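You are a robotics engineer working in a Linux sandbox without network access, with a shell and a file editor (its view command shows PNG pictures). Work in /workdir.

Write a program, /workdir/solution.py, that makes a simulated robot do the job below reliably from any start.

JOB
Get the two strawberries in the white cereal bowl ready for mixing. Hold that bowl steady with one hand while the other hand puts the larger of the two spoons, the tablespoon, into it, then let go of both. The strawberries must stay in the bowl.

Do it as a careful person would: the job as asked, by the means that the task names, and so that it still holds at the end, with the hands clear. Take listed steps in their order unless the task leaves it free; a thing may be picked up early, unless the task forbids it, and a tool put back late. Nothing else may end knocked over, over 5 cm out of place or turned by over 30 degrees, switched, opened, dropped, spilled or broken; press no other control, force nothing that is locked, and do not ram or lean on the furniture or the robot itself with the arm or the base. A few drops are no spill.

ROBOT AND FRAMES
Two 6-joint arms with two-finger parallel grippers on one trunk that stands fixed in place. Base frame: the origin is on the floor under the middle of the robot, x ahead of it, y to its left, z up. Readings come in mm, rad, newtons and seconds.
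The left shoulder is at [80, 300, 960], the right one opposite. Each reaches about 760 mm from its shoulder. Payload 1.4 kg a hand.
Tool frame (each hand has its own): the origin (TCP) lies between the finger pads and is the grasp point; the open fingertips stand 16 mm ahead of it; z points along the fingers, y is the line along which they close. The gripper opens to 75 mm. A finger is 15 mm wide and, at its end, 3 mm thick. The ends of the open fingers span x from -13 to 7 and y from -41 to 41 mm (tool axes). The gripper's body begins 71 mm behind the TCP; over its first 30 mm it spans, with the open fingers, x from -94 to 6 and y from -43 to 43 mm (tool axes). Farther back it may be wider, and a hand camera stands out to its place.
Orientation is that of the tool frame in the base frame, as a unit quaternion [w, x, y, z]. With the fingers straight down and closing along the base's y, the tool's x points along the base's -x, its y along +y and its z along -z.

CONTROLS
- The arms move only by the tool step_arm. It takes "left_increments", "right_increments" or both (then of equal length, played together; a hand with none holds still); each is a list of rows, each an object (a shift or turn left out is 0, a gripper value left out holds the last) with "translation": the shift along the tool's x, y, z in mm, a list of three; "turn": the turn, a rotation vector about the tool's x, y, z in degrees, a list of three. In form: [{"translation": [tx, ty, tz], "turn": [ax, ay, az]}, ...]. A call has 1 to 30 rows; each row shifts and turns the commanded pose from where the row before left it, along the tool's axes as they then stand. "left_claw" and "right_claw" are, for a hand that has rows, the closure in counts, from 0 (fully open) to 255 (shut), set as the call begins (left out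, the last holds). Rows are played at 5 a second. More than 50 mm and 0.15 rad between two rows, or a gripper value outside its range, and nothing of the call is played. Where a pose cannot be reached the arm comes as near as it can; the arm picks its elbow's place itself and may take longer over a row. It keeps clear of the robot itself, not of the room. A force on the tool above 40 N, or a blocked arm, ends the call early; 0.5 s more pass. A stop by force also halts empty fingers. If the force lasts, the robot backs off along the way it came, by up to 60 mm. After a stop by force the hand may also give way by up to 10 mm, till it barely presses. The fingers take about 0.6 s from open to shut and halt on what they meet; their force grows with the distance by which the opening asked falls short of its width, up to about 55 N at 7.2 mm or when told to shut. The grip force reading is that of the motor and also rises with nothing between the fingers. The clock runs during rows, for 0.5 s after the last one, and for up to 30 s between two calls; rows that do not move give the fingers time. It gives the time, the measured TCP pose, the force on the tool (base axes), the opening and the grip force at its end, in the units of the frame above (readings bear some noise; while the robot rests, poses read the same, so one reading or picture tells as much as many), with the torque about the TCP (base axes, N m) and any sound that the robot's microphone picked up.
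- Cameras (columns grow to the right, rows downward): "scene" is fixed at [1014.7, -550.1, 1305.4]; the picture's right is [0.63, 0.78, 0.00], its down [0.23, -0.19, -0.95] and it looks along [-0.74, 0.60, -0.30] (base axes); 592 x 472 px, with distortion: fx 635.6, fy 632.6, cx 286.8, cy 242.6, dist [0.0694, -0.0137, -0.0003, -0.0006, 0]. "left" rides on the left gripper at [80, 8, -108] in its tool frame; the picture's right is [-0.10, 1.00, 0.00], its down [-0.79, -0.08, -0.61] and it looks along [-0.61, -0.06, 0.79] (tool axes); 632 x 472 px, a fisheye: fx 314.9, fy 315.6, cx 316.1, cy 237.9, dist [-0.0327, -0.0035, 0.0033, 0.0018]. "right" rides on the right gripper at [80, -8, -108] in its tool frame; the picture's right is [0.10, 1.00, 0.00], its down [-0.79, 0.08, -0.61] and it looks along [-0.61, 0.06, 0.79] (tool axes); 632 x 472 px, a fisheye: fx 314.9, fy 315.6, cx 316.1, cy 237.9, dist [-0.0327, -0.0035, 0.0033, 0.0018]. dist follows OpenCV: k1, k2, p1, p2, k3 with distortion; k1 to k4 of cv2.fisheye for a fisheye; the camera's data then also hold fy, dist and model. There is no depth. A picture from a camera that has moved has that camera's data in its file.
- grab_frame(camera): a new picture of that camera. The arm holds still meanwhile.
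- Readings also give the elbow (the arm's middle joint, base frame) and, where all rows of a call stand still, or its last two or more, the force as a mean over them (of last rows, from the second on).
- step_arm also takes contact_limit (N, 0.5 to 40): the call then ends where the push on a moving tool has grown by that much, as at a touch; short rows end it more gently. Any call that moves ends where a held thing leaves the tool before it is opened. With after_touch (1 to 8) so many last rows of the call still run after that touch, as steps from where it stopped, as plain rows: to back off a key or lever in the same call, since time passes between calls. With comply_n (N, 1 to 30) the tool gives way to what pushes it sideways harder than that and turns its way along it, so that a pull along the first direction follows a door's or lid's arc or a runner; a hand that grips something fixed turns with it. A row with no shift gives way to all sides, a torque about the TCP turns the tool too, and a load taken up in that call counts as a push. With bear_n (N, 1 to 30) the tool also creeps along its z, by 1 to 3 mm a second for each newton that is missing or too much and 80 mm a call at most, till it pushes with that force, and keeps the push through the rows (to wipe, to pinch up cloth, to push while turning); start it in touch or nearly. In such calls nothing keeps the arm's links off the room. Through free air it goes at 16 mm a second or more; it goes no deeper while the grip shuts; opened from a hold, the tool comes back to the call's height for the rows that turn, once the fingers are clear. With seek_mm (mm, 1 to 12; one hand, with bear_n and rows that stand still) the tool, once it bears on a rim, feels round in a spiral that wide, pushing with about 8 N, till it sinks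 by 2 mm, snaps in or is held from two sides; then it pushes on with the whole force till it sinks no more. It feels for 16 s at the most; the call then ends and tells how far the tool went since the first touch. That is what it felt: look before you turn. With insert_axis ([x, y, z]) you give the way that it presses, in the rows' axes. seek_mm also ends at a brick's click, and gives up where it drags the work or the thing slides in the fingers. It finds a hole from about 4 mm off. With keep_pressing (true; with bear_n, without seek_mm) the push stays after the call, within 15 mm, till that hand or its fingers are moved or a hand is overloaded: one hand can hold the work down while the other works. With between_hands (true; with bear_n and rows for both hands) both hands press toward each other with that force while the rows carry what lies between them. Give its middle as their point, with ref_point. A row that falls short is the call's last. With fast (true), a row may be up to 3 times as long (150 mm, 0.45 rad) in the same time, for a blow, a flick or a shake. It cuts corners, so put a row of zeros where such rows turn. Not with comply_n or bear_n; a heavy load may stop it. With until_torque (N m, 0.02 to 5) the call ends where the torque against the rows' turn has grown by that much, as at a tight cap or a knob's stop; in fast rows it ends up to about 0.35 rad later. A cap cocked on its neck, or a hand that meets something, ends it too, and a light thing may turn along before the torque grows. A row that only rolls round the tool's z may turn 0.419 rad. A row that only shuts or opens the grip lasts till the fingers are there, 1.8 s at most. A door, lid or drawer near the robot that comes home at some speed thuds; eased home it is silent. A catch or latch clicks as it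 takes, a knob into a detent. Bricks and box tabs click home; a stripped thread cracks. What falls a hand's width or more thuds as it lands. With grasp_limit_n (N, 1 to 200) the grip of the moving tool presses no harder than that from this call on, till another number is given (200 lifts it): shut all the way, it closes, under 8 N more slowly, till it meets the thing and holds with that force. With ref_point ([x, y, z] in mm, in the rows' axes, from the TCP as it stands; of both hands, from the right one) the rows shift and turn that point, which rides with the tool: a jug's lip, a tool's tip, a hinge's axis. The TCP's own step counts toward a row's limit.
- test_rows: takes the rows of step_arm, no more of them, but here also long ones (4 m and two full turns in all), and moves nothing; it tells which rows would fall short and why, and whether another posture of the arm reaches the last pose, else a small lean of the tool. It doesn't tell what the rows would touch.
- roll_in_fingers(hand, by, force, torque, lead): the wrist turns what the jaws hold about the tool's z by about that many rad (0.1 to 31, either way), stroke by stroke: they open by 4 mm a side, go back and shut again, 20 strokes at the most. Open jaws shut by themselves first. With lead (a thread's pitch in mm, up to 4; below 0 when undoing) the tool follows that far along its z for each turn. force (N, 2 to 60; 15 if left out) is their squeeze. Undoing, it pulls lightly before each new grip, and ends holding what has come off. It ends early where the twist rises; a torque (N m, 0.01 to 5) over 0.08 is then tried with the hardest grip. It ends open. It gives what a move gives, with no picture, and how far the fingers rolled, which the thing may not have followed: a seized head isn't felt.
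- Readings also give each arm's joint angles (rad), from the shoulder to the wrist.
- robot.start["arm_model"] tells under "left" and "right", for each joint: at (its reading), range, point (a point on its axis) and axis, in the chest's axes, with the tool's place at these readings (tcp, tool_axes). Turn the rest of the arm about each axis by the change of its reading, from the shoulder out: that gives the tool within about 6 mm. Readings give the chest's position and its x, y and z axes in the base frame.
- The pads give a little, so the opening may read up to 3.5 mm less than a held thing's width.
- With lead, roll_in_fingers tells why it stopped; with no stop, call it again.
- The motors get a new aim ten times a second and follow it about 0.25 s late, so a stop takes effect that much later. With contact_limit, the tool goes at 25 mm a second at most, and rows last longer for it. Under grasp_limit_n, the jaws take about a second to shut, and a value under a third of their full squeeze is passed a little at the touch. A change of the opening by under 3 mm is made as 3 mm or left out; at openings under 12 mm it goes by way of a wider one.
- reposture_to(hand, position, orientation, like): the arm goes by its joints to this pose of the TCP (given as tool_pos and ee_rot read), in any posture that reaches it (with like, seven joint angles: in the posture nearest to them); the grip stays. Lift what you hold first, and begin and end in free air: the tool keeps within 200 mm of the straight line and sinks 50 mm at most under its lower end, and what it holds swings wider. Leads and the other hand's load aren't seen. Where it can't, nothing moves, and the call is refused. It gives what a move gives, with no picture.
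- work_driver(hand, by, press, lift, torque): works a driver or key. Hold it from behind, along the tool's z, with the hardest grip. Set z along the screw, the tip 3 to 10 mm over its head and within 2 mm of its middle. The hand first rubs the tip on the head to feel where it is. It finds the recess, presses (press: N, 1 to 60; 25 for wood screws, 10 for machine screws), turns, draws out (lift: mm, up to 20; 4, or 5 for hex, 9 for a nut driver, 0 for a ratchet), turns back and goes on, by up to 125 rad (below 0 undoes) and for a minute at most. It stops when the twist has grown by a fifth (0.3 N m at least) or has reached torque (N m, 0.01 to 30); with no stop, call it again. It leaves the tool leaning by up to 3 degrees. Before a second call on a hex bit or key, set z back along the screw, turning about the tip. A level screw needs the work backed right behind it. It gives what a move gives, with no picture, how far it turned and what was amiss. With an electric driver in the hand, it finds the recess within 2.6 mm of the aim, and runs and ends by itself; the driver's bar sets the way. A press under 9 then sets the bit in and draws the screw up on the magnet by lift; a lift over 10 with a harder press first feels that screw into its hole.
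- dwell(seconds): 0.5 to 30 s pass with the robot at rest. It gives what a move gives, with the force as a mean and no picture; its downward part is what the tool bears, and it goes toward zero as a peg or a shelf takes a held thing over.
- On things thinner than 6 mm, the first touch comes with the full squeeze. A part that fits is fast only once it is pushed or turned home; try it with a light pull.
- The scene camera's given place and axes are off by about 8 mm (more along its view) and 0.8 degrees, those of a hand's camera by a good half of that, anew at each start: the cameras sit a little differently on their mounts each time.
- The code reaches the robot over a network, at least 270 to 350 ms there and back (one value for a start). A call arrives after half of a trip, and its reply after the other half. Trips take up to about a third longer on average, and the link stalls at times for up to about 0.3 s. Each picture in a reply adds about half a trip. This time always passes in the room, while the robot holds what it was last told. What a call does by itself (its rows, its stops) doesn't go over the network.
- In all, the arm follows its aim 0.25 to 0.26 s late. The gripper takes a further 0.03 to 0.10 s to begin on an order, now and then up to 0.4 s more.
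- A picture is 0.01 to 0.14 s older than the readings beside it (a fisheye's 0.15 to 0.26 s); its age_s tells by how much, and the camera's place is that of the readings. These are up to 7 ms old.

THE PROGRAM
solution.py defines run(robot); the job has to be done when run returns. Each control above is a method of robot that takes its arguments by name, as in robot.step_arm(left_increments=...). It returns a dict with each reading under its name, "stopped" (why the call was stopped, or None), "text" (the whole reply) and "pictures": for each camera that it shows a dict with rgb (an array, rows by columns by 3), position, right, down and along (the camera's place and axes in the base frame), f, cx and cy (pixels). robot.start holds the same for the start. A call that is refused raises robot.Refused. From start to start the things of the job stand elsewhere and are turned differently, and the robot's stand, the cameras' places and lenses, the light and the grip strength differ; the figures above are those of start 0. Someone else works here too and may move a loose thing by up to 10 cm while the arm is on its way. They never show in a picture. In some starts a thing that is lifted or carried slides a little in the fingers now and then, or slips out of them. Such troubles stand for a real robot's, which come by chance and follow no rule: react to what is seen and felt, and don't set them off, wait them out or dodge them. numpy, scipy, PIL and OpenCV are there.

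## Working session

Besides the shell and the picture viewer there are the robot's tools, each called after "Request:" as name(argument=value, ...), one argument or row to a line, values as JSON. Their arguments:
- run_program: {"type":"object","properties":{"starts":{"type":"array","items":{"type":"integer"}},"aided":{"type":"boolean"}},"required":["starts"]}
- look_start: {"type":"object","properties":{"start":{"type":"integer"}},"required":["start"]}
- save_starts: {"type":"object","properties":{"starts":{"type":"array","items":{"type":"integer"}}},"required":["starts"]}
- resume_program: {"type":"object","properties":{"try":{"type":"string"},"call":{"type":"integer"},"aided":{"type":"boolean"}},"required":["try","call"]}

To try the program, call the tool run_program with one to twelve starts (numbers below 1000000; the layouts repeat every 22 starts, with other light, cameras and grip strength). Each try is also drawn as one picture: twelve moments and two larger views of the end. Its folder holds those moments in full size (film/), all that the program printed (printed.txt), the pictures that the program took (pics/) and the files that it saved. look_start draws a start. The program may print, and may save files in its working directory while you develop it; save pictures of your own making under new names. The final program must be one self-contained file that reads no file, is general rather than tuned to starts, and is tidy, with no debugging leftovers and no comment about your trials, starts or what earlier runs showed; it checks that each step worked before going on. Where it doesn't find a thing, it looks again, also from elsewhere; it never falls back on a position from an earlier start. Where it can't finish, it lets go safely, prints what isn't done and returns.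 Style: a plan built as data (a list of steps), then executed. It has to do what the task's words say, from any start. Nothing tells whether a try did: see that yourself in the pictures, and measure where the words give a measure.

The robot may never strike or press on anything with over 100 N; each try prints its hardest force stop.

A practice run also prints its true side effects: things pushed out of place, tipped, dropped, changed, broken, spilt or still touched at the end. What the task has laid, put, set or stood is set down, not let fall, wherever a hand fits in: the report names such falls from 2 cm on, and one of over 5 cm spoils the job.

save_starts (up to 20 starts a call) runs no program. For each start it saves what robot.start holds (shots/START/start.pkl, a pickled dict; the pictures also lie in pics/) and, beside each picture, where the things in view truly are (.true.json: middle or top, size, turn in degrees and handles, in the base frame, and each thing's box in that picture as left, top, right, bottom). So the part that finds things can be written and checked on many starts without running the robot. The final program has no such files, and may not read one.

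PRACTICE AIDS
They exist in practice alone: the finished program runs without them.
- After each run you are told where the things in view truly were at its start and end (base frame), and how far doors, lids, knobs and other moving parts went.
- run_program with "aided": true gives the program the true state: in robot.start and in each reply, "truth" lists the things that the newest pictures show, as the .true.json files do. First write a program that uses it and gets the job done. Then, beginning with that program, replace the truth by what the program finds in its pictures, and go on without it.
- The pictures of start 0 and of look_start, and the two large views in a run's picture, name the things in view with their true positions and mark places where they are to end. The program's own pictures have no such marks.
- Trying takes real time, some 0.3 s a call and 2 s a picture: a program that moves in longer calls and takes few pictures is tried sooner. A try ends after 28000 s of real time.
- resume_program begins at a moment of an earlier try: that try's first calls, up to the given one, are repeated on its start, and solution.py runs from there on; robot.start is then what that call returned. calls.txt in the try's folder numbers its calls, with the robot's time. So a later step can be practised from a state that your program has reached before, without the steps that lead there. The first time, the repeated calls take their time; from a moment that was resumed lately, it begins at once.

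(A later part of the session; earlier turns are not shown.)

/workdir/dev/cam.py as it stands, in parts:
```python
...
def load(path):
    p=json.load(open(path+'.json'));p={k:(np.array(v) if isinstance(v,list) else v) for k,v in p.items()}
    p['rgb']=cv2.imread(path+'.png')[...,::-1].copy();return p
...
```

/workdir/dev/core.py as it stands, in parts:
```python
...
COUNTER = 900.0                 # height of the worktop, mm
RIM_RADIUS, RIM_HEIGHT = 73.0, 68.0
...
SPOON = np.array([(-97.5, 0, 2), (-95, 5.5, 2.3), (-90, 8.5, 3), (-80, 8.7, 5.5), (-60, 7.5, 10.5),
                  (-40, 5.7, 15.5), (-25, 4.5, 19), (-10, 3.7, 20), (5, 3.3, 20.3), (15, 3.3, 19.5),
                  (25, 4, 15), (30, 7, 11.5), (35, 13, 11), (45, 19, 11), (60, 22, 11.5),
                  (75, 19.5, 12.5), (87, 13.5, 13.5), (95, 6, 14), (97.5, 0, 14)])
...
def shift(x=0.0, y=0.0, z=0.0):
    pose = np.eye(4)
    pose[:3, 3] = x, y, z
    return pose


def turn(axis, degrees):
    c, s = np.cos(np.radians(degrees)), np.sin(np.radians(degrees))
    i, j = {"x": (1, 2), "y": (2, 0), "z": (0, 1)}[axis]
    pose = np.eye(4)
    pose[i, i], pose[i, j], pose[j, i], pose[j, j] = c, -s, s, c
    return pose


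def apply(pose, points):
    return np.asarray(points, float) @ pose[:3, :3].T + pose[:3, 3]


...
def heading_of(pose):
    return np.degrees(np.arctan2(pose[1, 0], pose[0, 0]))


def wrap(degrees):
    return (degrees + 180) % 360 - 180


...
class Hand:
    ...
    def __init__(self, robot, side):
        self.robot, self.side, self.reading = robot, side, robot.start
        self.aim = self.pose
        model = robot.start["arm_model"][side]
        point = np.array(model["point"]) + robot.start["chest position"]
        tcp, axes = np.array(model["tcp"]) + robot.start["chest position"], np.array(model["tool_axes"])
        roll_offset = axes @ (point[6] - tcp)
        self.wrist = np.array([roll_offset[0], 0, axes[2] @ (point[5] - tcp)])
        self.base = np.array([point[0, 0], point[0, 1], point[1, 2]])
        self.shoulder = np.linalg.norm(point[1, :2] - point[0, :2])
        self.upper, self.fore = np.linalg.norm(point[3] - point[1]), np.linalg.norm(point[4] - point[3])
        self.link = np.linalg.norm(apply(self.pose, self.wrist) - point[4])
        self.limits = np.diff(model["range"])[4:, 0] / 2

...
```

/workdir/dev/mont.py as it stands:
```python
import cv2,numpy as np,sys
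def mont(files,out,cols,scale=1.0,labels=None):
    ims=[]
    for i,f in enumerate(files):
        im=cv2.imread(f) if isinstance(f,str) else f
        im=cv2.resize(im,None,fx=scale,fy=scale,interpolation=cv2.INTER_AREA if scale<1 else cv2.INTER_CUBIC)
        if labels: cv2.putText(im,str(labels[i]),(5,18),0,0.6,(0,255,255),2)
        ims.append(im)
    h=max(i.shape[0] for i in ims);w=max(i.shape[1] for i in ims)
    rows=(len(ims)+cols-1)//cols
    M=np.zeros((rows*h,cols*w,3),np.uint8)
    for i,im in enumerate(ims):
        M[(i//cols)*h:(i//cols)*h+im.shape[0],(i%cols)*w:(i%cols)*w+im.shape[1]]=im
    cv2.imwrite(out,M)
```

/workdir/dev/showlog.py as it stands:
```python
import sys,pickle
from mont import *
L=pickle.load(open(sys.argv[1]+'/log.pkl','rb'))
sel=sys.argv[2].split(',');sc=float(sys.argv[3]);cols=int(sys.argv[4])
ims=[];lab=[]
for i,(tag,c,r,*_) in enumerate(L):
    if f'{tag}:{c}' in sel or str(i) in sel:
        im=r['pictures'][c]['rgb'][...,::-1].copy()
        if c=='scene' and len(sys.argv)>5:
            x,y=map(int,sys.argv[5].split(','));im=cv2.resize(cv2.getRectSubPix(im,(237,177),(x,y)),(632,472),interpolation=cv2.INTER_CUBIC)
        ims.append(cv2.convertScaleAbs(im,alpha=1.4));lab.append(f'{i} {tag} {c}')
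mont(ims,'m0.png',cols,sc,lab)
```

```bash
cd /workdir/runs; for s in 0 1 5 9; do echo == $s; grep '^#' 006_start$s/printed.txt | grep -v '^# \(hover\|near\|find\|away\|end\|left it\)' | grep -v '^# \(lifted2\|above\|low\|in\|released\|held\) \(scene\)' | grep -v '^# \(lifted2\|above\|low\|in\) right'| sed -e 's/\.0//g' -e 's/\[\[.*//' -e 's/, / /g' | cut -c3-140; done; cd ../dev; python3 showlog.py ../runs/006_start9 "held:right,near2:left,lifted2:left,lifted2:scene,lifted2:right,above:left,above:right,above:scene,in:left,in:right,away:right,end:scene" 0.75 4 270,320
```

```text
== 0
stage (0 20 20 -10)
at left 17.6 spoon [513 151 910] -126 4 [898 923] inhand [-2.7 -5.6 21.7] w 40 bowl [600 -100 934] -90 0 
lifted left 21.7 spoon [510 152 932] -125 7 [918 947] inhand [-2.8 -8.6 21. ] w 8.1 bowl [600 -100 934] -90 0 
carried left 30 spoon [572 228 928] -21 9 [907 948] inhand [-2.6 -3.6 24.2] w 8.1 bowl [600 -100 934] -90 0 
down scene 34.2 spoon [570 229 918] -21 9 [897 940] inhand [-2.1 -1.7 25. ] w 8.1 bowl [600 -100 934] -90 0 
hold (-135 5 180)
at right 38 spoon [571 231 910] -21 4 [898 923] inhand [ 24.5 -27.9  78.2] w 50.3 bowl [600 -100 934] -90 0 
held right 38 spoon [571 231 910] -21 4 [898 923] inhand [ 24.5 -27.9  78.2] w 50.3 bowl [598 -98 936] -85 3 
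place (59 -55 20 -26) 122.80691819858708
at2 left 67.5 spoon [571 231 910] -21 4 [898 923] inhand [-3.6 -5.1 45.9] w 39.2 bowl [598 -98 936] -85 3 
gripped left 70.2 spoon [572 234 910] -23 8 [896 925] inhand [-4.  -1.5 45.7] w 12 bowl [598 -98 936] -85 3 
lifted1 left 71.8 spoon [562 234 915] -23 10 [895 934] inhand [-5.4 -1.5 45.8] w 12 bowl [598 -98 936] -85 3 
lifted2 left 75.4 spoon [481 78 979] -55 13 [957 1002] inhand [-5.5  2.8 42.3] w 12 bowl [598 -98 936] -85 3 
above left 79.6 spoon [567 -42 986] -56 11 [965 1007] inhand [-1.6  6.3 42.4] w 12 bowl [598 -98 936] -85 3 
low left 83.2 spoon [562 -44 966] -56 23 [917 1014] inhand [-1.8 -7.2 42.8] w 12 bowl [598 -98 936] -85 3 
in left 88.2 spoon [561 -45 964] -56 19 [923 1005] inhand [-5.1 -7.2 41.1] w 11.9 bowl [598 -98 936] -85 3 
released right 91.2 spoon [565 -46 957] -56 16 [919 995] inhand [-6.1 -3.6 44.1] w 39.9 bowl [598 -98 936] -85 3 
== 1
stage (0 10 20 0)
stage (0 -10 10 -60)
at left 20.9 spoon [552 148 910] -137 4 [898 923] inhand [-10.4  -2.1  15.6] w 40 bowl [500 -150 934] -90 0 
lifted left 26.1 spoon [554 153 910] -131 4 [898 923] inhand [-9.6 -7.7 39.9] w 0 bowl [500 -150 934] -90 0 
LOST
stage (0 5 20 -10)
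at left 38.1 spoon [554 153 910] -131 4 [898 923] inhand [-4.8 -6.  15.9] w 40 bowl [500 -150 934] -90 0 
lifted left 42.5 spoon [551 154 931] -131 1 [919 943] inhand [-6.1 -7.  14.9] w 7.4 bowl [500 -150 934] -90 0 
carried left 51 spoon [467 221 926] -19 10 [903 949] inhand [-3.2 -5.8 18.6] w 7.4 bowl [500 -150 934] -90 0 
down scene 56.5 spoon [466 215 917] -22 81 [886 948] inhand [ -4.3 -10.3   9.3] w 2.2 bowl [500 -150 934] -90 0 
hold (-135 0 0)
at right 60.4 spoon [462 203 910] -29 4 [898 923] inhand [ -2.2 -45.7  69.3] w 49.9 bowl [500 -150 934] -90 0 
held right 60.4 spoon [462 203 910] -29 4 [898 923] inhand [ -2.2 -45.7  69.3] w 49.9 bowl [499 -151 934] -90 0 
place (50 -60 20 -26) 754779185074966
at2 left 84.4 spoon [462 203 910] -29 4 [898 923] inhand [-27.3  -0.7  44.4] w 39.8 bowl [500 -151 934] -90 0 
gripped left 87.3 spoon [462 203 910] -29 4 [898 923] inhand [-27.2  -0.5  44.4] w 14.3 bowl [500 -151 934] -90 0 
lifted1 left 89.4 spoon [454 204 923] -29 6 [906 940] inhand [-26.7  -0.8  43.7] w 14.3 bowl [500 -151 934] -90 0 
lifted2 left 93.5 spoon [397 29 1000] -59 5 [985 1016] inhand [-24.7   0.   41.4] w 14.3 bowl [500 -151 934] -90 0 
above left 98.1 spoon [475 -100 994] -60 5 [978 1011] inhand [-20.5   3.6  42.6] w 14.2 bowl [500 -151 934] -90 0 
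low left 102.1 spoon [475 -98 966] -60 21 [919 1012] inhand [-21.3   3.7  44.9] w 14.2 bowl [500 -151 934] -90 0 
in left 107.8 spoon [472 -99 965] -61 21 [919 1011] inhand [-22.5   2.1  44.5] w 14.2 bowl [500 -151 934] -90 0 
released right 111.2 spoon [472 -98 958] -61 17 [918 997] inhand [-18.6   1.5  50.5] w 40.2 bowl [500 -151 934] -90 0 
== 5
stage (0 10 0 0)
at left 12.1 spoon [494 200 910] -16 4 [898 923] inhand [-7.5 -2.6 10.7] w 39.9 bowl [500 -50 934] -90 0 
lifted left 16.3 spoon [495 200 946] -19 19 [928 964] inhand [-7.4  0.3  9.2] w 7.5 bowl [500 -50 934] -90 0 
carried left 18.7 spoon [471 273 939] -14 19 [920 957] inhand [-8.9 -3.8  9.3] w 7.5 bowl [500 -50 934] -90 0 
down scene 22.2 spoon [471 273 911] -14 20 [894 929] inhand [-9.3 -3.6  9.4] w 7.5 bowl [500 -50 934] -90 0 
hold (-135 0 0)
at right 26.1 spoon [470 269 910] -14 4 [898 923] inhand [ 1.1 -7.6 74.5] w 49.5 bowl [500 -50 934] -90 0 
held right 26.1 spoon [470 269 910] -14 4 [898 923] inhand [ 1.1 -7.6 74.5] w 49.5 bowl [504 -52 935] -95 1 
place (44 -65 20 -26) 92.63706269373978
at2 left 47.4 spoon [470 269 910] -14 4 [898 923] inhand [-25.3  -0.5  43.9] w 39.3 bowl [504 -52 935] -95 1 
gripped left 50.2 spoon [470 269 910] -15 3 [898 923] inhand [-25.5  -1.2  44.2] w 13.2 bowl [504 -52 935] -95 1 
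lifted1 left 51.9 spoon [459 269 917] -15 3 [901 933] inhand [-25.6  -1.   43.3] w 13.2 bowl [504 -52 935] -95 1 
lifted2 left 54.2 spoon [457 265 910] -14 4 [898 923] inhand [-5.2 19.3 57. ] w 0 bowl [504 -52 935] -95 1 
LOST
== 9
stage (180 -5 -10 70)
at left 14.2 spoon [431 180 910] 170 4 [898 923] inhand [ 9.1 -3.9 15.8] w 39.9 bowl [500 -150 934] -90 0 
lifted left 18.5 spoon [431 180 935] 169 0 [924 945] inhand [ 9.4 -2.6 15.2] w 8.4 bowl [500 -150 934] -90 0 
carried left 25.6 spoon [474 213 938] 59 6 [918 959] inhand [ 8.1  4.8 13.2] w 8.4 bowl [500 -150 934] -90 0 
down scene 29.3 spoon [477 212 910] 58 0 [899 922] inhand [ 7.3  6.2 15.3] w 8.4 bowl [500 -150 934] -90 0 
stage (0 10 0 0)
at left 45.4 spoon [476 213 910] 58 4 [898 923] inhand [-9.5 -1.5  7.5] w 39.5 bowl [500 -150 934] -90 0 
lifted left 49.8 spoon [478 212 945] 54 7 [931 958] inhand [-8.  -1.9  6.4] w 8 bowl [500 -150 934] -90 0 
carried left 54.5 spoon [475 222 942] -13 4 [927 956] inhand [-13.   -0.8   6.7] w 8 bowl [500 -150 934] -90 0 
down scene 58.8 spoon [474 221 929] -13 4 [915 944] inhand [-12.8  -1.8   7.5] w 8 bowl [500 -150 934] -90 0 
hold (-135 0 0)
at right 62.3 spoon [474 221 910] -13 4 [898 923] inhand [ 2.5  0.  80.1] w 49.3 bowl [500 -150 934] -90 0 
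held right 62.3 spoon [474 221 910] -13 4 [898 923] inhand [ 2.5  0.  80.1] w 49.3 bowl [502 -151 934] -93 0 
place (50 -60 20 -26) 71.37315823509246
at2 left 84.7 spoon [474 221 910] -13 4 [898 923] inhand [-32.4   1.2  37.9] w 39.5 bowl [502 -151 934] -93 0 
gripped left 87.4 spoon [474 220 910] -13 3 [898 923] inhand [-32.8   0.   37.5] w 13.6 bowl [502 -151 934] -93 0 
lifted1 left 89.5 spoon [467 221 933] -13 3 [918 948] inhand [-32.2   0.2  37.1] w 13.6 bowl [502 -151 934] -93 0 
lifted2 left 93.3 spoon [404 22 1007] -59 3 [992 1022] inhand [-34.2   2.4  43.5] w 13.6 bowl [502 -151 934] -94 0 
above left 97.5 spoon [478 -110 1010] -60 3 [995 1024] inhand [-35.5   0.5  43.9] w 13.6 bowl [502 -151 934] -94 0 
low left 101.3 spoon [478 -108 973] -59 22 [927 1020] inhand [-34.4   1.4  44.5] w 13.6 bowl [502 -151 934] -94 0 
in left 106.6 spoon [475 -106 972] -59 22 [924 1019] inhand [-34.4   0.4  43.5] w 13.6 bowl [502 -151 934] -94 0 
released right 109.6 spoon [481 -113 954] -58 19 [911 997] inhand [-26.2   0.1  67.7] w 39.5 bowl [502 -151 934] -94 0 
```

View /workdir/dev/m0.png

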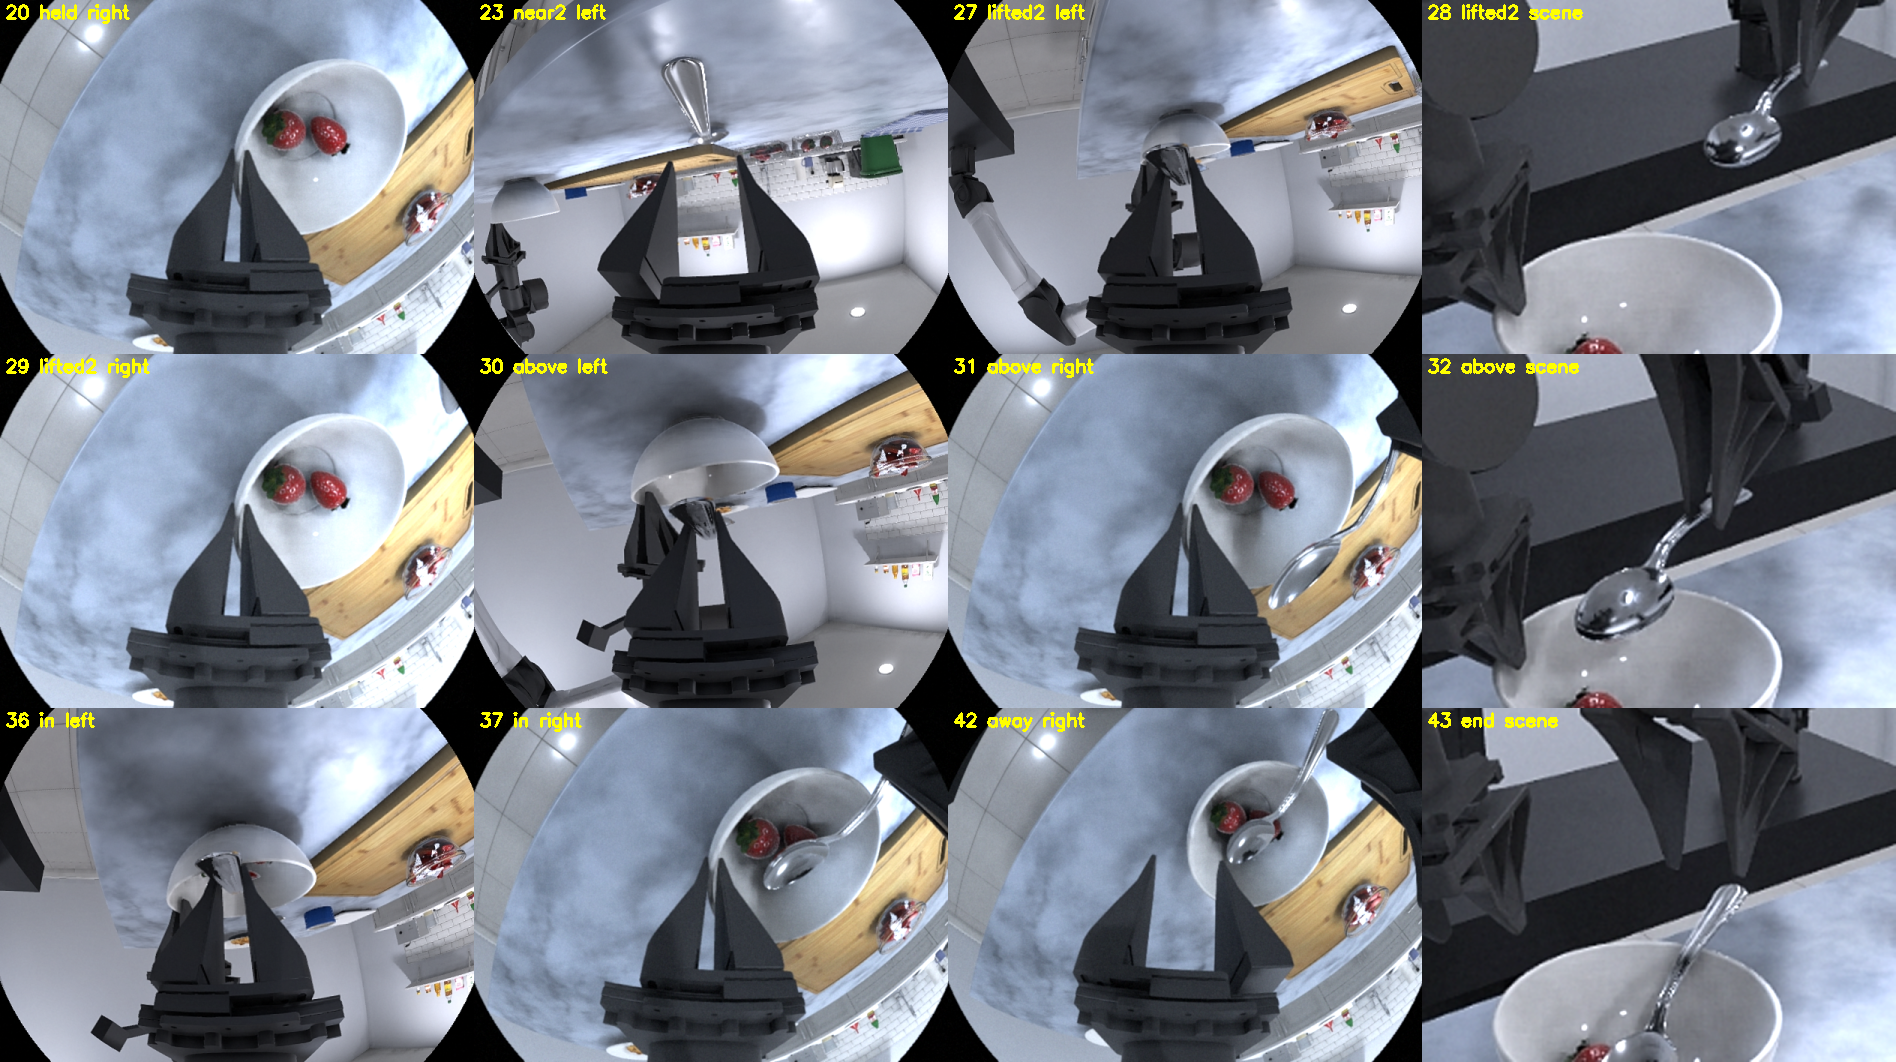

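```bash
cd /workdir/dev; cat > vision.py <<'E'


# ---------------------------------------------------------------- seeing

def resample(curve, count):
    run = np.r_[0, np.cumsum(np.linalg.norm(np.diff(curve, axis=0), axis=1))]
    return np.stack([np.interp(np.linspace(0, run[-1], count), run, column) for column in curve.T], 1)


def circle(radius, height, count):
    angle = np.linspace(0, 2 * np.pi, count)
    return np.stack([radius * np.cos(angle), radius * np.sin(angle), np.full(count, height)], 1)


def varied(pose, offsets):
    """Copies of a pose, each shifted (mm) and turned (degrees) in its own axes by a row of six offsets."""
    change = np.tile(np.eye(4), (len(offsets), 1, 1))
    change[:, :3, 3] = offsets[:, :3]
    change[:, :3, :3] = Rotation.from_rotvec(offsets[:, 3:], degrees=True).as_matrix()
    return pose @ change


class Picture:
    """A camera picture, reduced to a field of edges with their directions."""

    def __init__(self, data, hand=None):
        self.data, self.eye = data, np.array(data["position"], float)
        self.axes = np.array([data["right"], data["down"], data["along"]], float)
        self.rgb = np.asarray(data["rgb"], np.float32)
        self.clear = self.open_view(hand)
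        light = np.log(self.rgb + 12)
        field, energy = 0, 0
        for layer, blur, weight in ((light.mean(2), 0.8, 1.0), (light[..., 2] - light[..., 0], 1.5, 2.0)):
            layer = weight * cv2.GaussianBlur(layer, (0, 0), blur)
            slope = cv2.Sobel(layer, -1, 1, 0) + 1j * cv2.Sobel(layer, -1, 0, 1)
            field, energy = field - slope ** 2, energy + np.abs(slope) ** 2
        floor = 5 * np.percentile(energy[self.clear > 0], 40) + 0.004
        field = field / (energy + floor) * self.clear
        self.field = np.dstack([field.real, field.imag, np.abs(field), self.clear]).astype(np.float32)
        self.blurred = {}

    def open_view(self, hand):
        """1 where the picture shows the room, 0 on the camera's own hand and outside the lens."""
        clear = np.ones(self.rgb.shape[:2], np.uint8)
        if hand is not None:
            gap = hand.width / 2
            finger = np.array([(7, gap, 16), (-8, gap + 3, 16), (7, gap + 14, -25), (7, gap + 28, -58),
                               (7, gap, -75), (-60, gap, -65)])
            body = np.array([(x, y, z) for x, z in ((-94, -68), (6, -68), (6, -130)) for y in (-52, 52)])
            for part in (finger, finger * (1, -1, 1), body):
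                cv2.fillConvexPoly(clear, cv2.convexHull(self.project(apply(hand.pose, part)).astype(np.int32)), 0)
            rows, columns = np.indices(clear.shape)
            clear[np.hypot(columns - self.data["cx"], rows - self.data["cy"]) > 1.06 * self.data["f"]] = 0
            clear = cv2.erode(clear, cv2.getStructuringElement(cv2.MORPH_ELLIPSE, (21, 21)))
        return clear.astype(np.float32)

    def project(self, points):
        """Pixels of points given in the base frame."""
        x, y, z = np.moveaxis((points - self.eye.astype(points.dtype)) @ self.axes.T.astype(points.dtype), -1, 0)
        k = [float(value) for value in self.data["dist"]]
        if self.data["model"] == "fisheye":
            across = np.hypot(x, y) + 1e-6
            angle = np.arctan2(across, z)
            a2 = angle * angle
            gain = angle * (1 + a2 * (k[0] + a2 * (k[1] + a2 * (k[2] + a2 * k[3])))) / across
        else:
            z = np.maximum(z, 1)
            r2 = np.minimum((x * x + y * y) / (z * z), 1)
            gain = (1 + r2 * (k[0] + r2 * (k[1] + r2 * k[4]))) / z
        return np.stack([self.data["cx"] + self.data["f"] * gain * x,
                         self.data["cy"] + self.data["fy"] * gain * y], -1)

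    def blur_for(self, place, mm):
        """The blur in pixels that so many mm make at this place."""
        return mm * self.data["f"] / np.linalg.norm(place - self.eye)

    def trace(self, poses, curve, blur):
        """For each pose and piece of a curve: the edge along it, any edge there, and whether it is in view."""
        blur = max(0.5, round(2 * blur) / 2)
        if blur not in self.blurred:
            self.blurred[blur] = cv2.GaussianBlur(self.field, (0, 0), blur)
        poses = poses.astype(np.float32)
        pixels = self.project(curve.astype(np.float32) @ poses[:, :3, :3].transpose(0, 2, 1) + poses[:, None, :3, 3])
        found = cv2.remap(self.blurred[blur], (pixels[:, 1:] + pixels[:, :-1]) / 2, None, cv2.INTER_LINEAR)
        du, dv = np.moveaxis(np.diff(pixels, axis=1), -1, 0)
        along = (found[..., 0] * (du * du - dv * dv) + found[..., 1] * 2 * du * dv) / (du * du + dv * dv + 1e-3)
        return along, found[..., 2], found[..., 3]


def refine(match, picture, pose, spread, doubt=0.0):
    """The best match near a pose, by a shrinking random search; `doubt` is the cost of straying one `spread`."""
    random, spread = np.random.default_rng(0), np.array(spread, float)
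    mean, scatter = np.zeros(6), np.diag(spread)
    for mm in (3.0, 2.5, 2.0, 2.0, 1.5, 1.5, 1.0, 1.0, 0.8, 0.8, 0.6, 0.6):
        offsets = mean + random.standard_normal((700 if spread.all() else 300, len(scatter))) @ scatter
        scores = match(picture, varied(pose, offsets), picture.blur_for(pose[:3, 3], mm))
        best = offsets[np.argsort(doubt * ((offsets / (spread + 1e-9)) ** 2).sum(1) - scores)[:25]]
        scatter = np.vstack([(best - mean) / 5, np.diag(spread) * 0.03])
        mean = best.mean(0)
    pose = varied(pose, mean[None])
    return pose[0], float(match(picture, pose, picture.blur_for(pose[0, :3, 3], 0.6))[0])


def search(match, picture, area, headings, keep):
    """The best places on the counter within (x0, x1, y0, y1), as (pose, score), best first."""
    grid = np.mgrid[area[0]:area[1]:5, area[2]:area[3]:5].reshape(2, -1).T
    poses = np.tile(shift(z=COUNTER), (len(grid), 1, 1))
    poses[:, :2, 3] = grid
    pixels = picture.project(poses[:, :3, 3])
    poses = poses[((pixels > -30) & (pixels < np.add(picture.clear.shape[::-1], 30))).all(1)]
    if not len(poses):
        return []
    blur = picture.blur_for(poses[:, :3, 3].mean(0), 2.5)
    scores = np.array([match(picture, poses @ turn("z", heading), blur, True) for heading in headings])
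    found = []
    for _ in range(keep):
        h, p = np.unravel_index(scores.argmax(), scores.shape)
        found.append(refine(match, picture, poses[p] @ turn("z", headings[h]), (4, 4, 0, 0, 0, 3)))
        scores[np.ix_(np.abs(wrap(np.subtract(headings, headings[h]))) < 25,
                      np.linalg.norm(poses[:, :2, 3] - poses[p, :2, 3], axis=1) < 25)] = -9
    return sorted(found, key=lambda item: -item[1])


def spoon_outline(first, last, margin, count):
    """Both edges of the spoon between two rows of its table, joined round the end, `margin` mm outside."""
    side = SPOON[first:last].copy() if first == 0 else SPOON[first:last][::-1].copy()
    side[0, 0] += margin * np.sign(side[0, 0])
    side[1, 0] += 0.7 * margin * np.sign(side[0, 0])
    side[1:, 1] += margin
    return resample(np.vstack([side[::-1], side[1:] * (1, -1, 1)]), count)


OUTLINES = {coarse: [spoon_outline(0, 11, 0, count), spoon_outline(11, None, 0, count * 2 // 3),
                     spoon_outline(0, 11, 9, count // 2), spoon_outline(12, None, 9, count // 3)]
            for coarse, count in ((True, 25), (False, 73))}


def mean_seen(values, seen):
    """A mean over the pieces in view, which counts for less the fewer they are."""
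    return values.sum(1) / (0.7 * seen.sum(1) + 0.3 * seen.shape[1])


def spoon_match(picture, poses, blur, coarse=False):
    """High where both handle and head are outlined by edges and lie on a plain ground."""
    handle, head, by_handle, by_head = (picture.trace(poses, curve, blur) for curve in OUTLINES[coarse])
    handle = mean_seen(handle[0] - 0.0 * handle[1], handle[2]) - 0.5 * mean_seen(by_handle[1], by_handle[2])
    head = mean_seen(head[0], head[2]) - 0.5 * mean_seen(by_head[1], by_head[2])
    return (handle + head) / 4 + np.minimum(handle, head) / 2


def bowl_match(picture, poses, blur, coarse=False):
    """High where the rim is outlined by edges and the wall inside it is plain."""
    count = 41 if coarse else 121
    rim = picture.trace(poses, circle(RIM_RADIUS + 0.5, RIM_HEIGHT - 0.5, count), blur)
    wall = picture.trace(poses, circle(RIM_RADIUS - 16, RIM_HEIGHT, count // 2), blur)
    return mean_seen(rim[0], rim[2]) - mean_seen(wall[1], wall[2])
E
cat > data.py <<'E'
import glob,pickle,json,numpy as np,os
exec(open('/workdir/dev/core.py').read()+open('/workdir/dev/vision.py').read())
class H:
    def __init__(s,pose,width): s.pose,s.width=pose,width
def things(l):
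    T={}
    for t in l: T.setdefault(t['name'],t)
    return T
def scene_set(ids):
    for i in ids:
        d=pickle.load(open(f'/workdir/shots/{i}/start.pkl','rb'))
        yield i,Picture(d['pictures']['scene']),things(json.load(open(f'/workdir/shots/{i}/pics/000_scene.true.json'))['things'])
def spose(t): return shift(*t['centre'][:2],COUNTER)@turn('z',t['yaw'])
def draw(pic,im,pose,curves,col):
    for c in curves:
        cv2.polylines(im,[(pic.project(apply(pose,c))*8).astype(np.int32)],False,col,1,cv2.LINE_AA,3)
def bgr(pic,a=1.3): return cv2.convertScaleAbs(pic.rgb[...,::-1].copy(),alpha=a)
E
cat > t_scene.py <<'E'
from data import *
import time,sys
for i,p,T in scene_set(range(int(sys.argv[1]),int(sys.argv[2]))):
    t0=time.time()
    B=search(bowl_match,p,(330,760,-420,200),[0],3)
    b2,sb=refine(bowl_match,p,B[0][0],(12,12,8,0,0,0))
    e0=B[0][0][:2,3]-T['dessert bowl']['centre'][:2]
    p.eye[2]-=b2[2,3]-COUNTER
    S=search(spoon_match,p,(300,700,-100,400),range(0,360,6),4)
    t=T['tablespoon'];err=[(np.r_[s[:2,3]-t['centre'][:2],wrap(heading_of(s)-t['yaw'])].round().astype(int).tolist(),round(c,2)) for s,c in S]
    ok=lambda e:np.hypot(*e[:2])<35 and abs(e[2])<12
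    print(i,'bowl',e0.round(),(b2[:3,3]-[*T['dessert bowl']['centre'][:2],900]).round(),round(sb,2),round(B[1][1],2),'spoon',err[0],'' if ok(err[0][0]) else 'BAD',[c for e,c in err if not ok(e)][:1],round(time.time()-t0,1))
E
python3 t_scene.py 0 40
```

```text
0 bowl [3. 6.] [16. -6.  9.] 0.58 0.03 spoon ([-2, -112, 175], 0.28) BAD [0.28] 1.5
1 bowl [-10.  -6.] [ 35. -10.  16.] 0.59 0.09 spoon ([135, -90, -145], 0.37) BAD [0.37] 1.3
2 bowl [11. -2.] [ 5. -1. -3.] 0.68 0.01 spoon ([165, -65, 46], 0.37) BAD [0.37] 1.2
3 bowl [-9. -9.] [26. -2. 18.] 0.72 0.09 spoon ([146, -215, -3], 0.28) BAD [0.28] 1.2
4 bowl [-31.  22.] [-17.  13.   7.] 0.68 0.0 spoon ([107, -124, -122], 0.44) BAD [0.44] 1.2
5 bowl [1. 1.] [22.  7.  9.] 0.72 0.07 spoon ([160, -159, 100], 0.44) BAD [0.44] 1.2
6 bowl [19.  6.] [12. -4. -6.] 0.73 0.14 spoon ([91, -74, 172], 0.44) BAD [0.44] 1.0
7 bowl [ 0. -7.] [10. -3.  4.] 0.72 0.02 spoon ([147, -207, 78], 0.32) BAD [0.32] 1.1
8 bowl [-20. -12.] [12.  8. 13.] 0.77 0.07 spoon ([212, -171, 167], 0.44) BAD [0.44] 1.0
9 bowl [ 12. -11.] [ 10. -10.  -2.] 0.55 0.01 spoon ([223, -198, 106], 0.39) BAD [0.39] 1.2
10 bowl [19.  6.] [15. -2. -3.] 0.7 0.07 spoon ([12, -2, 0], 0.41)  [0.3] 0.9
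11 bowl [-32.  10.] [-12.   1.  12.] 0.62 0.01 spoon ([-66, 222, -12], 0.34) BAD [0.34] 1.0
12 bowl [43. 31.] [ 16.  19. -14.] 0.61 0.03 spoon ([226, -83, 68], 0.34) BAD [0.34] 1.2
13 bowl [8. 1.] [9. 0. 1.] 0.58 -0.0 spoon ([171, -75, -137], 0.42) BAD [0.42] 1.1
14 bowl [13. 28.] [ -8.  -9. -22.] 0.69 0.1 spoon ([-9, -5, 0], 0.37)  [0.31] 0.8
15 bowl [22. -3.] [ -7.   1. -15.] 0.62 0.07 spoon ([215, -58, 102], 0.46) BAD [0.46] 1.1
16 bowl [-18.   2.] [ 8. 11. 16.] 0.72 0.34 spoon ([226, -213, 144], 0.48) BAD [0.48] 1.2
17 bowl [-0.  4.] [-7.  0. -5.] 0.72 0.05 spoon ([150, -216, -166], 0.32) BAD [0.32] 0.8
18 bowl [ 24. -18.] [-14. -13. -15.] 0.63 0.09 spoon ([173, -103, 65], 0.42) BAD [0.42] 1.1
19 bowl [-14.  17.] [ 4. 16.  7.] 0.69 0.03 spoon ([0, 10, 1], 0.43)  [0.32] 1.2
20 bowl [-17.  -6.] [-0. -4. 10.] 0.71 0.01 spoon ([207, -210, -55], 0.49) BAD [0.49] 1.2
21 bowl [ -2. -12.] [18. -7. 10.] 0.64 0.19 spoon ([-22, -41, 131], 0.29) BAD [0.29] 1.0
22 bowl [-22.  -5.] [-12.  -3.   6.] 0.68 0.25 spoon ([-128, -19, 38], 0.36) BAD [0.36] 1.2
23 bowl [-13.  -5.] [16. -2. 14.] 0.7 0.01 spoon ([116, -219, 53], 0.44) BAD [0.44] 1.1
24 bowl [-40.   1.] [ 7. 14. 16.] 0.72 0.08 spoon ([166, -84, -142], 0.45) BAD [0.45] 1.1
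25 bowl [  2. -11.] [ 5. 17. 14.] 0.66 0.04 spoon ([6, 10, -1], 0.3)  [0.24] 1.2
26 bowl [11. -1.] [28.  3.  7.] 0.7 0.17 spoon ([143, -162, 44], 0.45) BAD [0.45] 1.2
27 bowl [21.  3.] [16.  4. -4.] 0.72 0.05 spoon ([155, -60, -68], 0.47) BAD [0.47] 1.1
28 bowl [15. 14.] [ -3.  16. -12.] 0.64 0.05 spoon ([78, -163, 5], 0.33) BAD [0.33] 1.1
29 bowl [-14.  -7.] [ 7. -4. 14.] 0.7 0.04 spoon ([11, -6, -3], 0.4)  [0.29] 1.1
30 bowl [7. 2.] [ 4. -0. -2.] 0.73 0.08 spoon ([205, -285, 166], 0.46) BAD [0.46] 0.9
31 bowl [ -9. -15.] [24. -4. 26.] 0.67 0.09 spoon ([220, -73, -93], 0.29) BAD [0.29] 1.2
32 bowl [5. 2.] [19.  2.  8.] 0.69 0.08 spoon ([196, 61, -75], 0.47) BAD [0.47] 1.1
33 bowl [-47. -20.] [ 5. 11. 21.] 0.73 0.1 spoon ([211, -128, 8], 0.41) BAD [0.41] 1.1
34 bowl [-16.  -9.] [ 7. -6.  7.] 0.62 0.04 spoon ([214, -63, -104], 0.36) BAD [0.36] 1.3
35 bowl [18.  3.] [10. -1. -6.] 0.72 0.15 spoon ([8, -4, 1], 0.48)  [0.41] 1.1
36 bowl [ 32. -10.] [  4. -15. -18.] 0.71 0.17 spoon ([95, -172, 125], 0.26) BAD [0.26] 1.1
37 bowl [-6. 13.] [ 2. 16.  6.] 0.7 0.32 spoon ([216, -127, -91], 0.44) BAD [0.44] 1.2
38 bowl [14. -7.] [-14.   4. -11.] 0.72 0.09 spoon ([208, -111, -23], 0.44) BAD [0.44] 1.1
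39 bowl [29. -3.] [20. -4. -5.] 0.71 0.14 spoon ([-45, 8, 170], 0.29) BAD [0.29] 0.9
```

```bash
cd /workdir/dev; cat > v_scene.py <<'E'
from data import *
from mont import mont
import sys
ims=[]
for i,p,T in scene_set(map(int,sys.argv[1].split(','))):
    B=search(bowl_match,p,(330,760,-420,200),[0],3)
    b2,sb=refine(bowl_match,p,B[0][0],(12,12,8,0,0,0));p.eye[2]-=b2[2,3]-COUNTER
    S=search(spoon_match,p,(300,700,-100,400),range(0,360,6),4)
    c=spose(T['tablespoon'])[:2,3]
    t=search(spoon_match,p,(c[0]-30,c[0]+30,c[1]-30,c[1]+30),range(int(T['tablespoon']['yaw'])-6,int(T['tablespoon']['yaw'])+7,3),1)[0]
    im=bgr(p);f=cv2.cvtColor((p.field[...,2]*255).astype(np.uint8),cv2.COLOR_GRAY2BGR)
    draw(p,im,S[0][0],OUTLINES[False][:2],(0,0,255));draw(p,im,t[0],OUTLINES[False][:2],(0,255,0))
    print(i,round(S[0][1],2),round(t[1],2),[np.round([mean_seen(a,c)[0],mean_seen(b,c)[0]],2).tolist() for a,b,c in (p.trace(t[0][None],cv,0.5) for cv in OUTLINES[False])])
    ims+=[im[272:],f[272:]]
mont(ims,'m0.png',2,1.5)
E
python3 v_scene.py 0,3,16,21
```

```text
0 0.28 0.28 [[0.6499999761581421, 0.8999999761581421], [0.6800000071525574, 0.9399999976158142], [0.5299999713897705, 0.7400000095367432], [0.4099999964237213, 0.7900000214576721]]
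3 0.28 0.31 [[0.6499999761581421, 0.9200000166893005], [0.6600000262260437, 0.9100000262260437], [0.23999999463558197, 0.6800000071525574], [0.3499999940395355, 0.6899999976158142]]
16 0.48 0.35 [[0.699999988079071, 0.8600000143051147], [0.6399999856948853, 0.8999999761581421], [0.1899999976158142, 0.5099999904632568], [0.36000001430511475, 0.6499999761581421]]
21 0.29 0.27 [[0.6000000238418579, 0.9100000262260437], [0.6299999952316284, 0.8799999952316284], [0.28999999165534973, 0.6600000262260437], [0.44999998807907104, 0.7200000286102295]]
```

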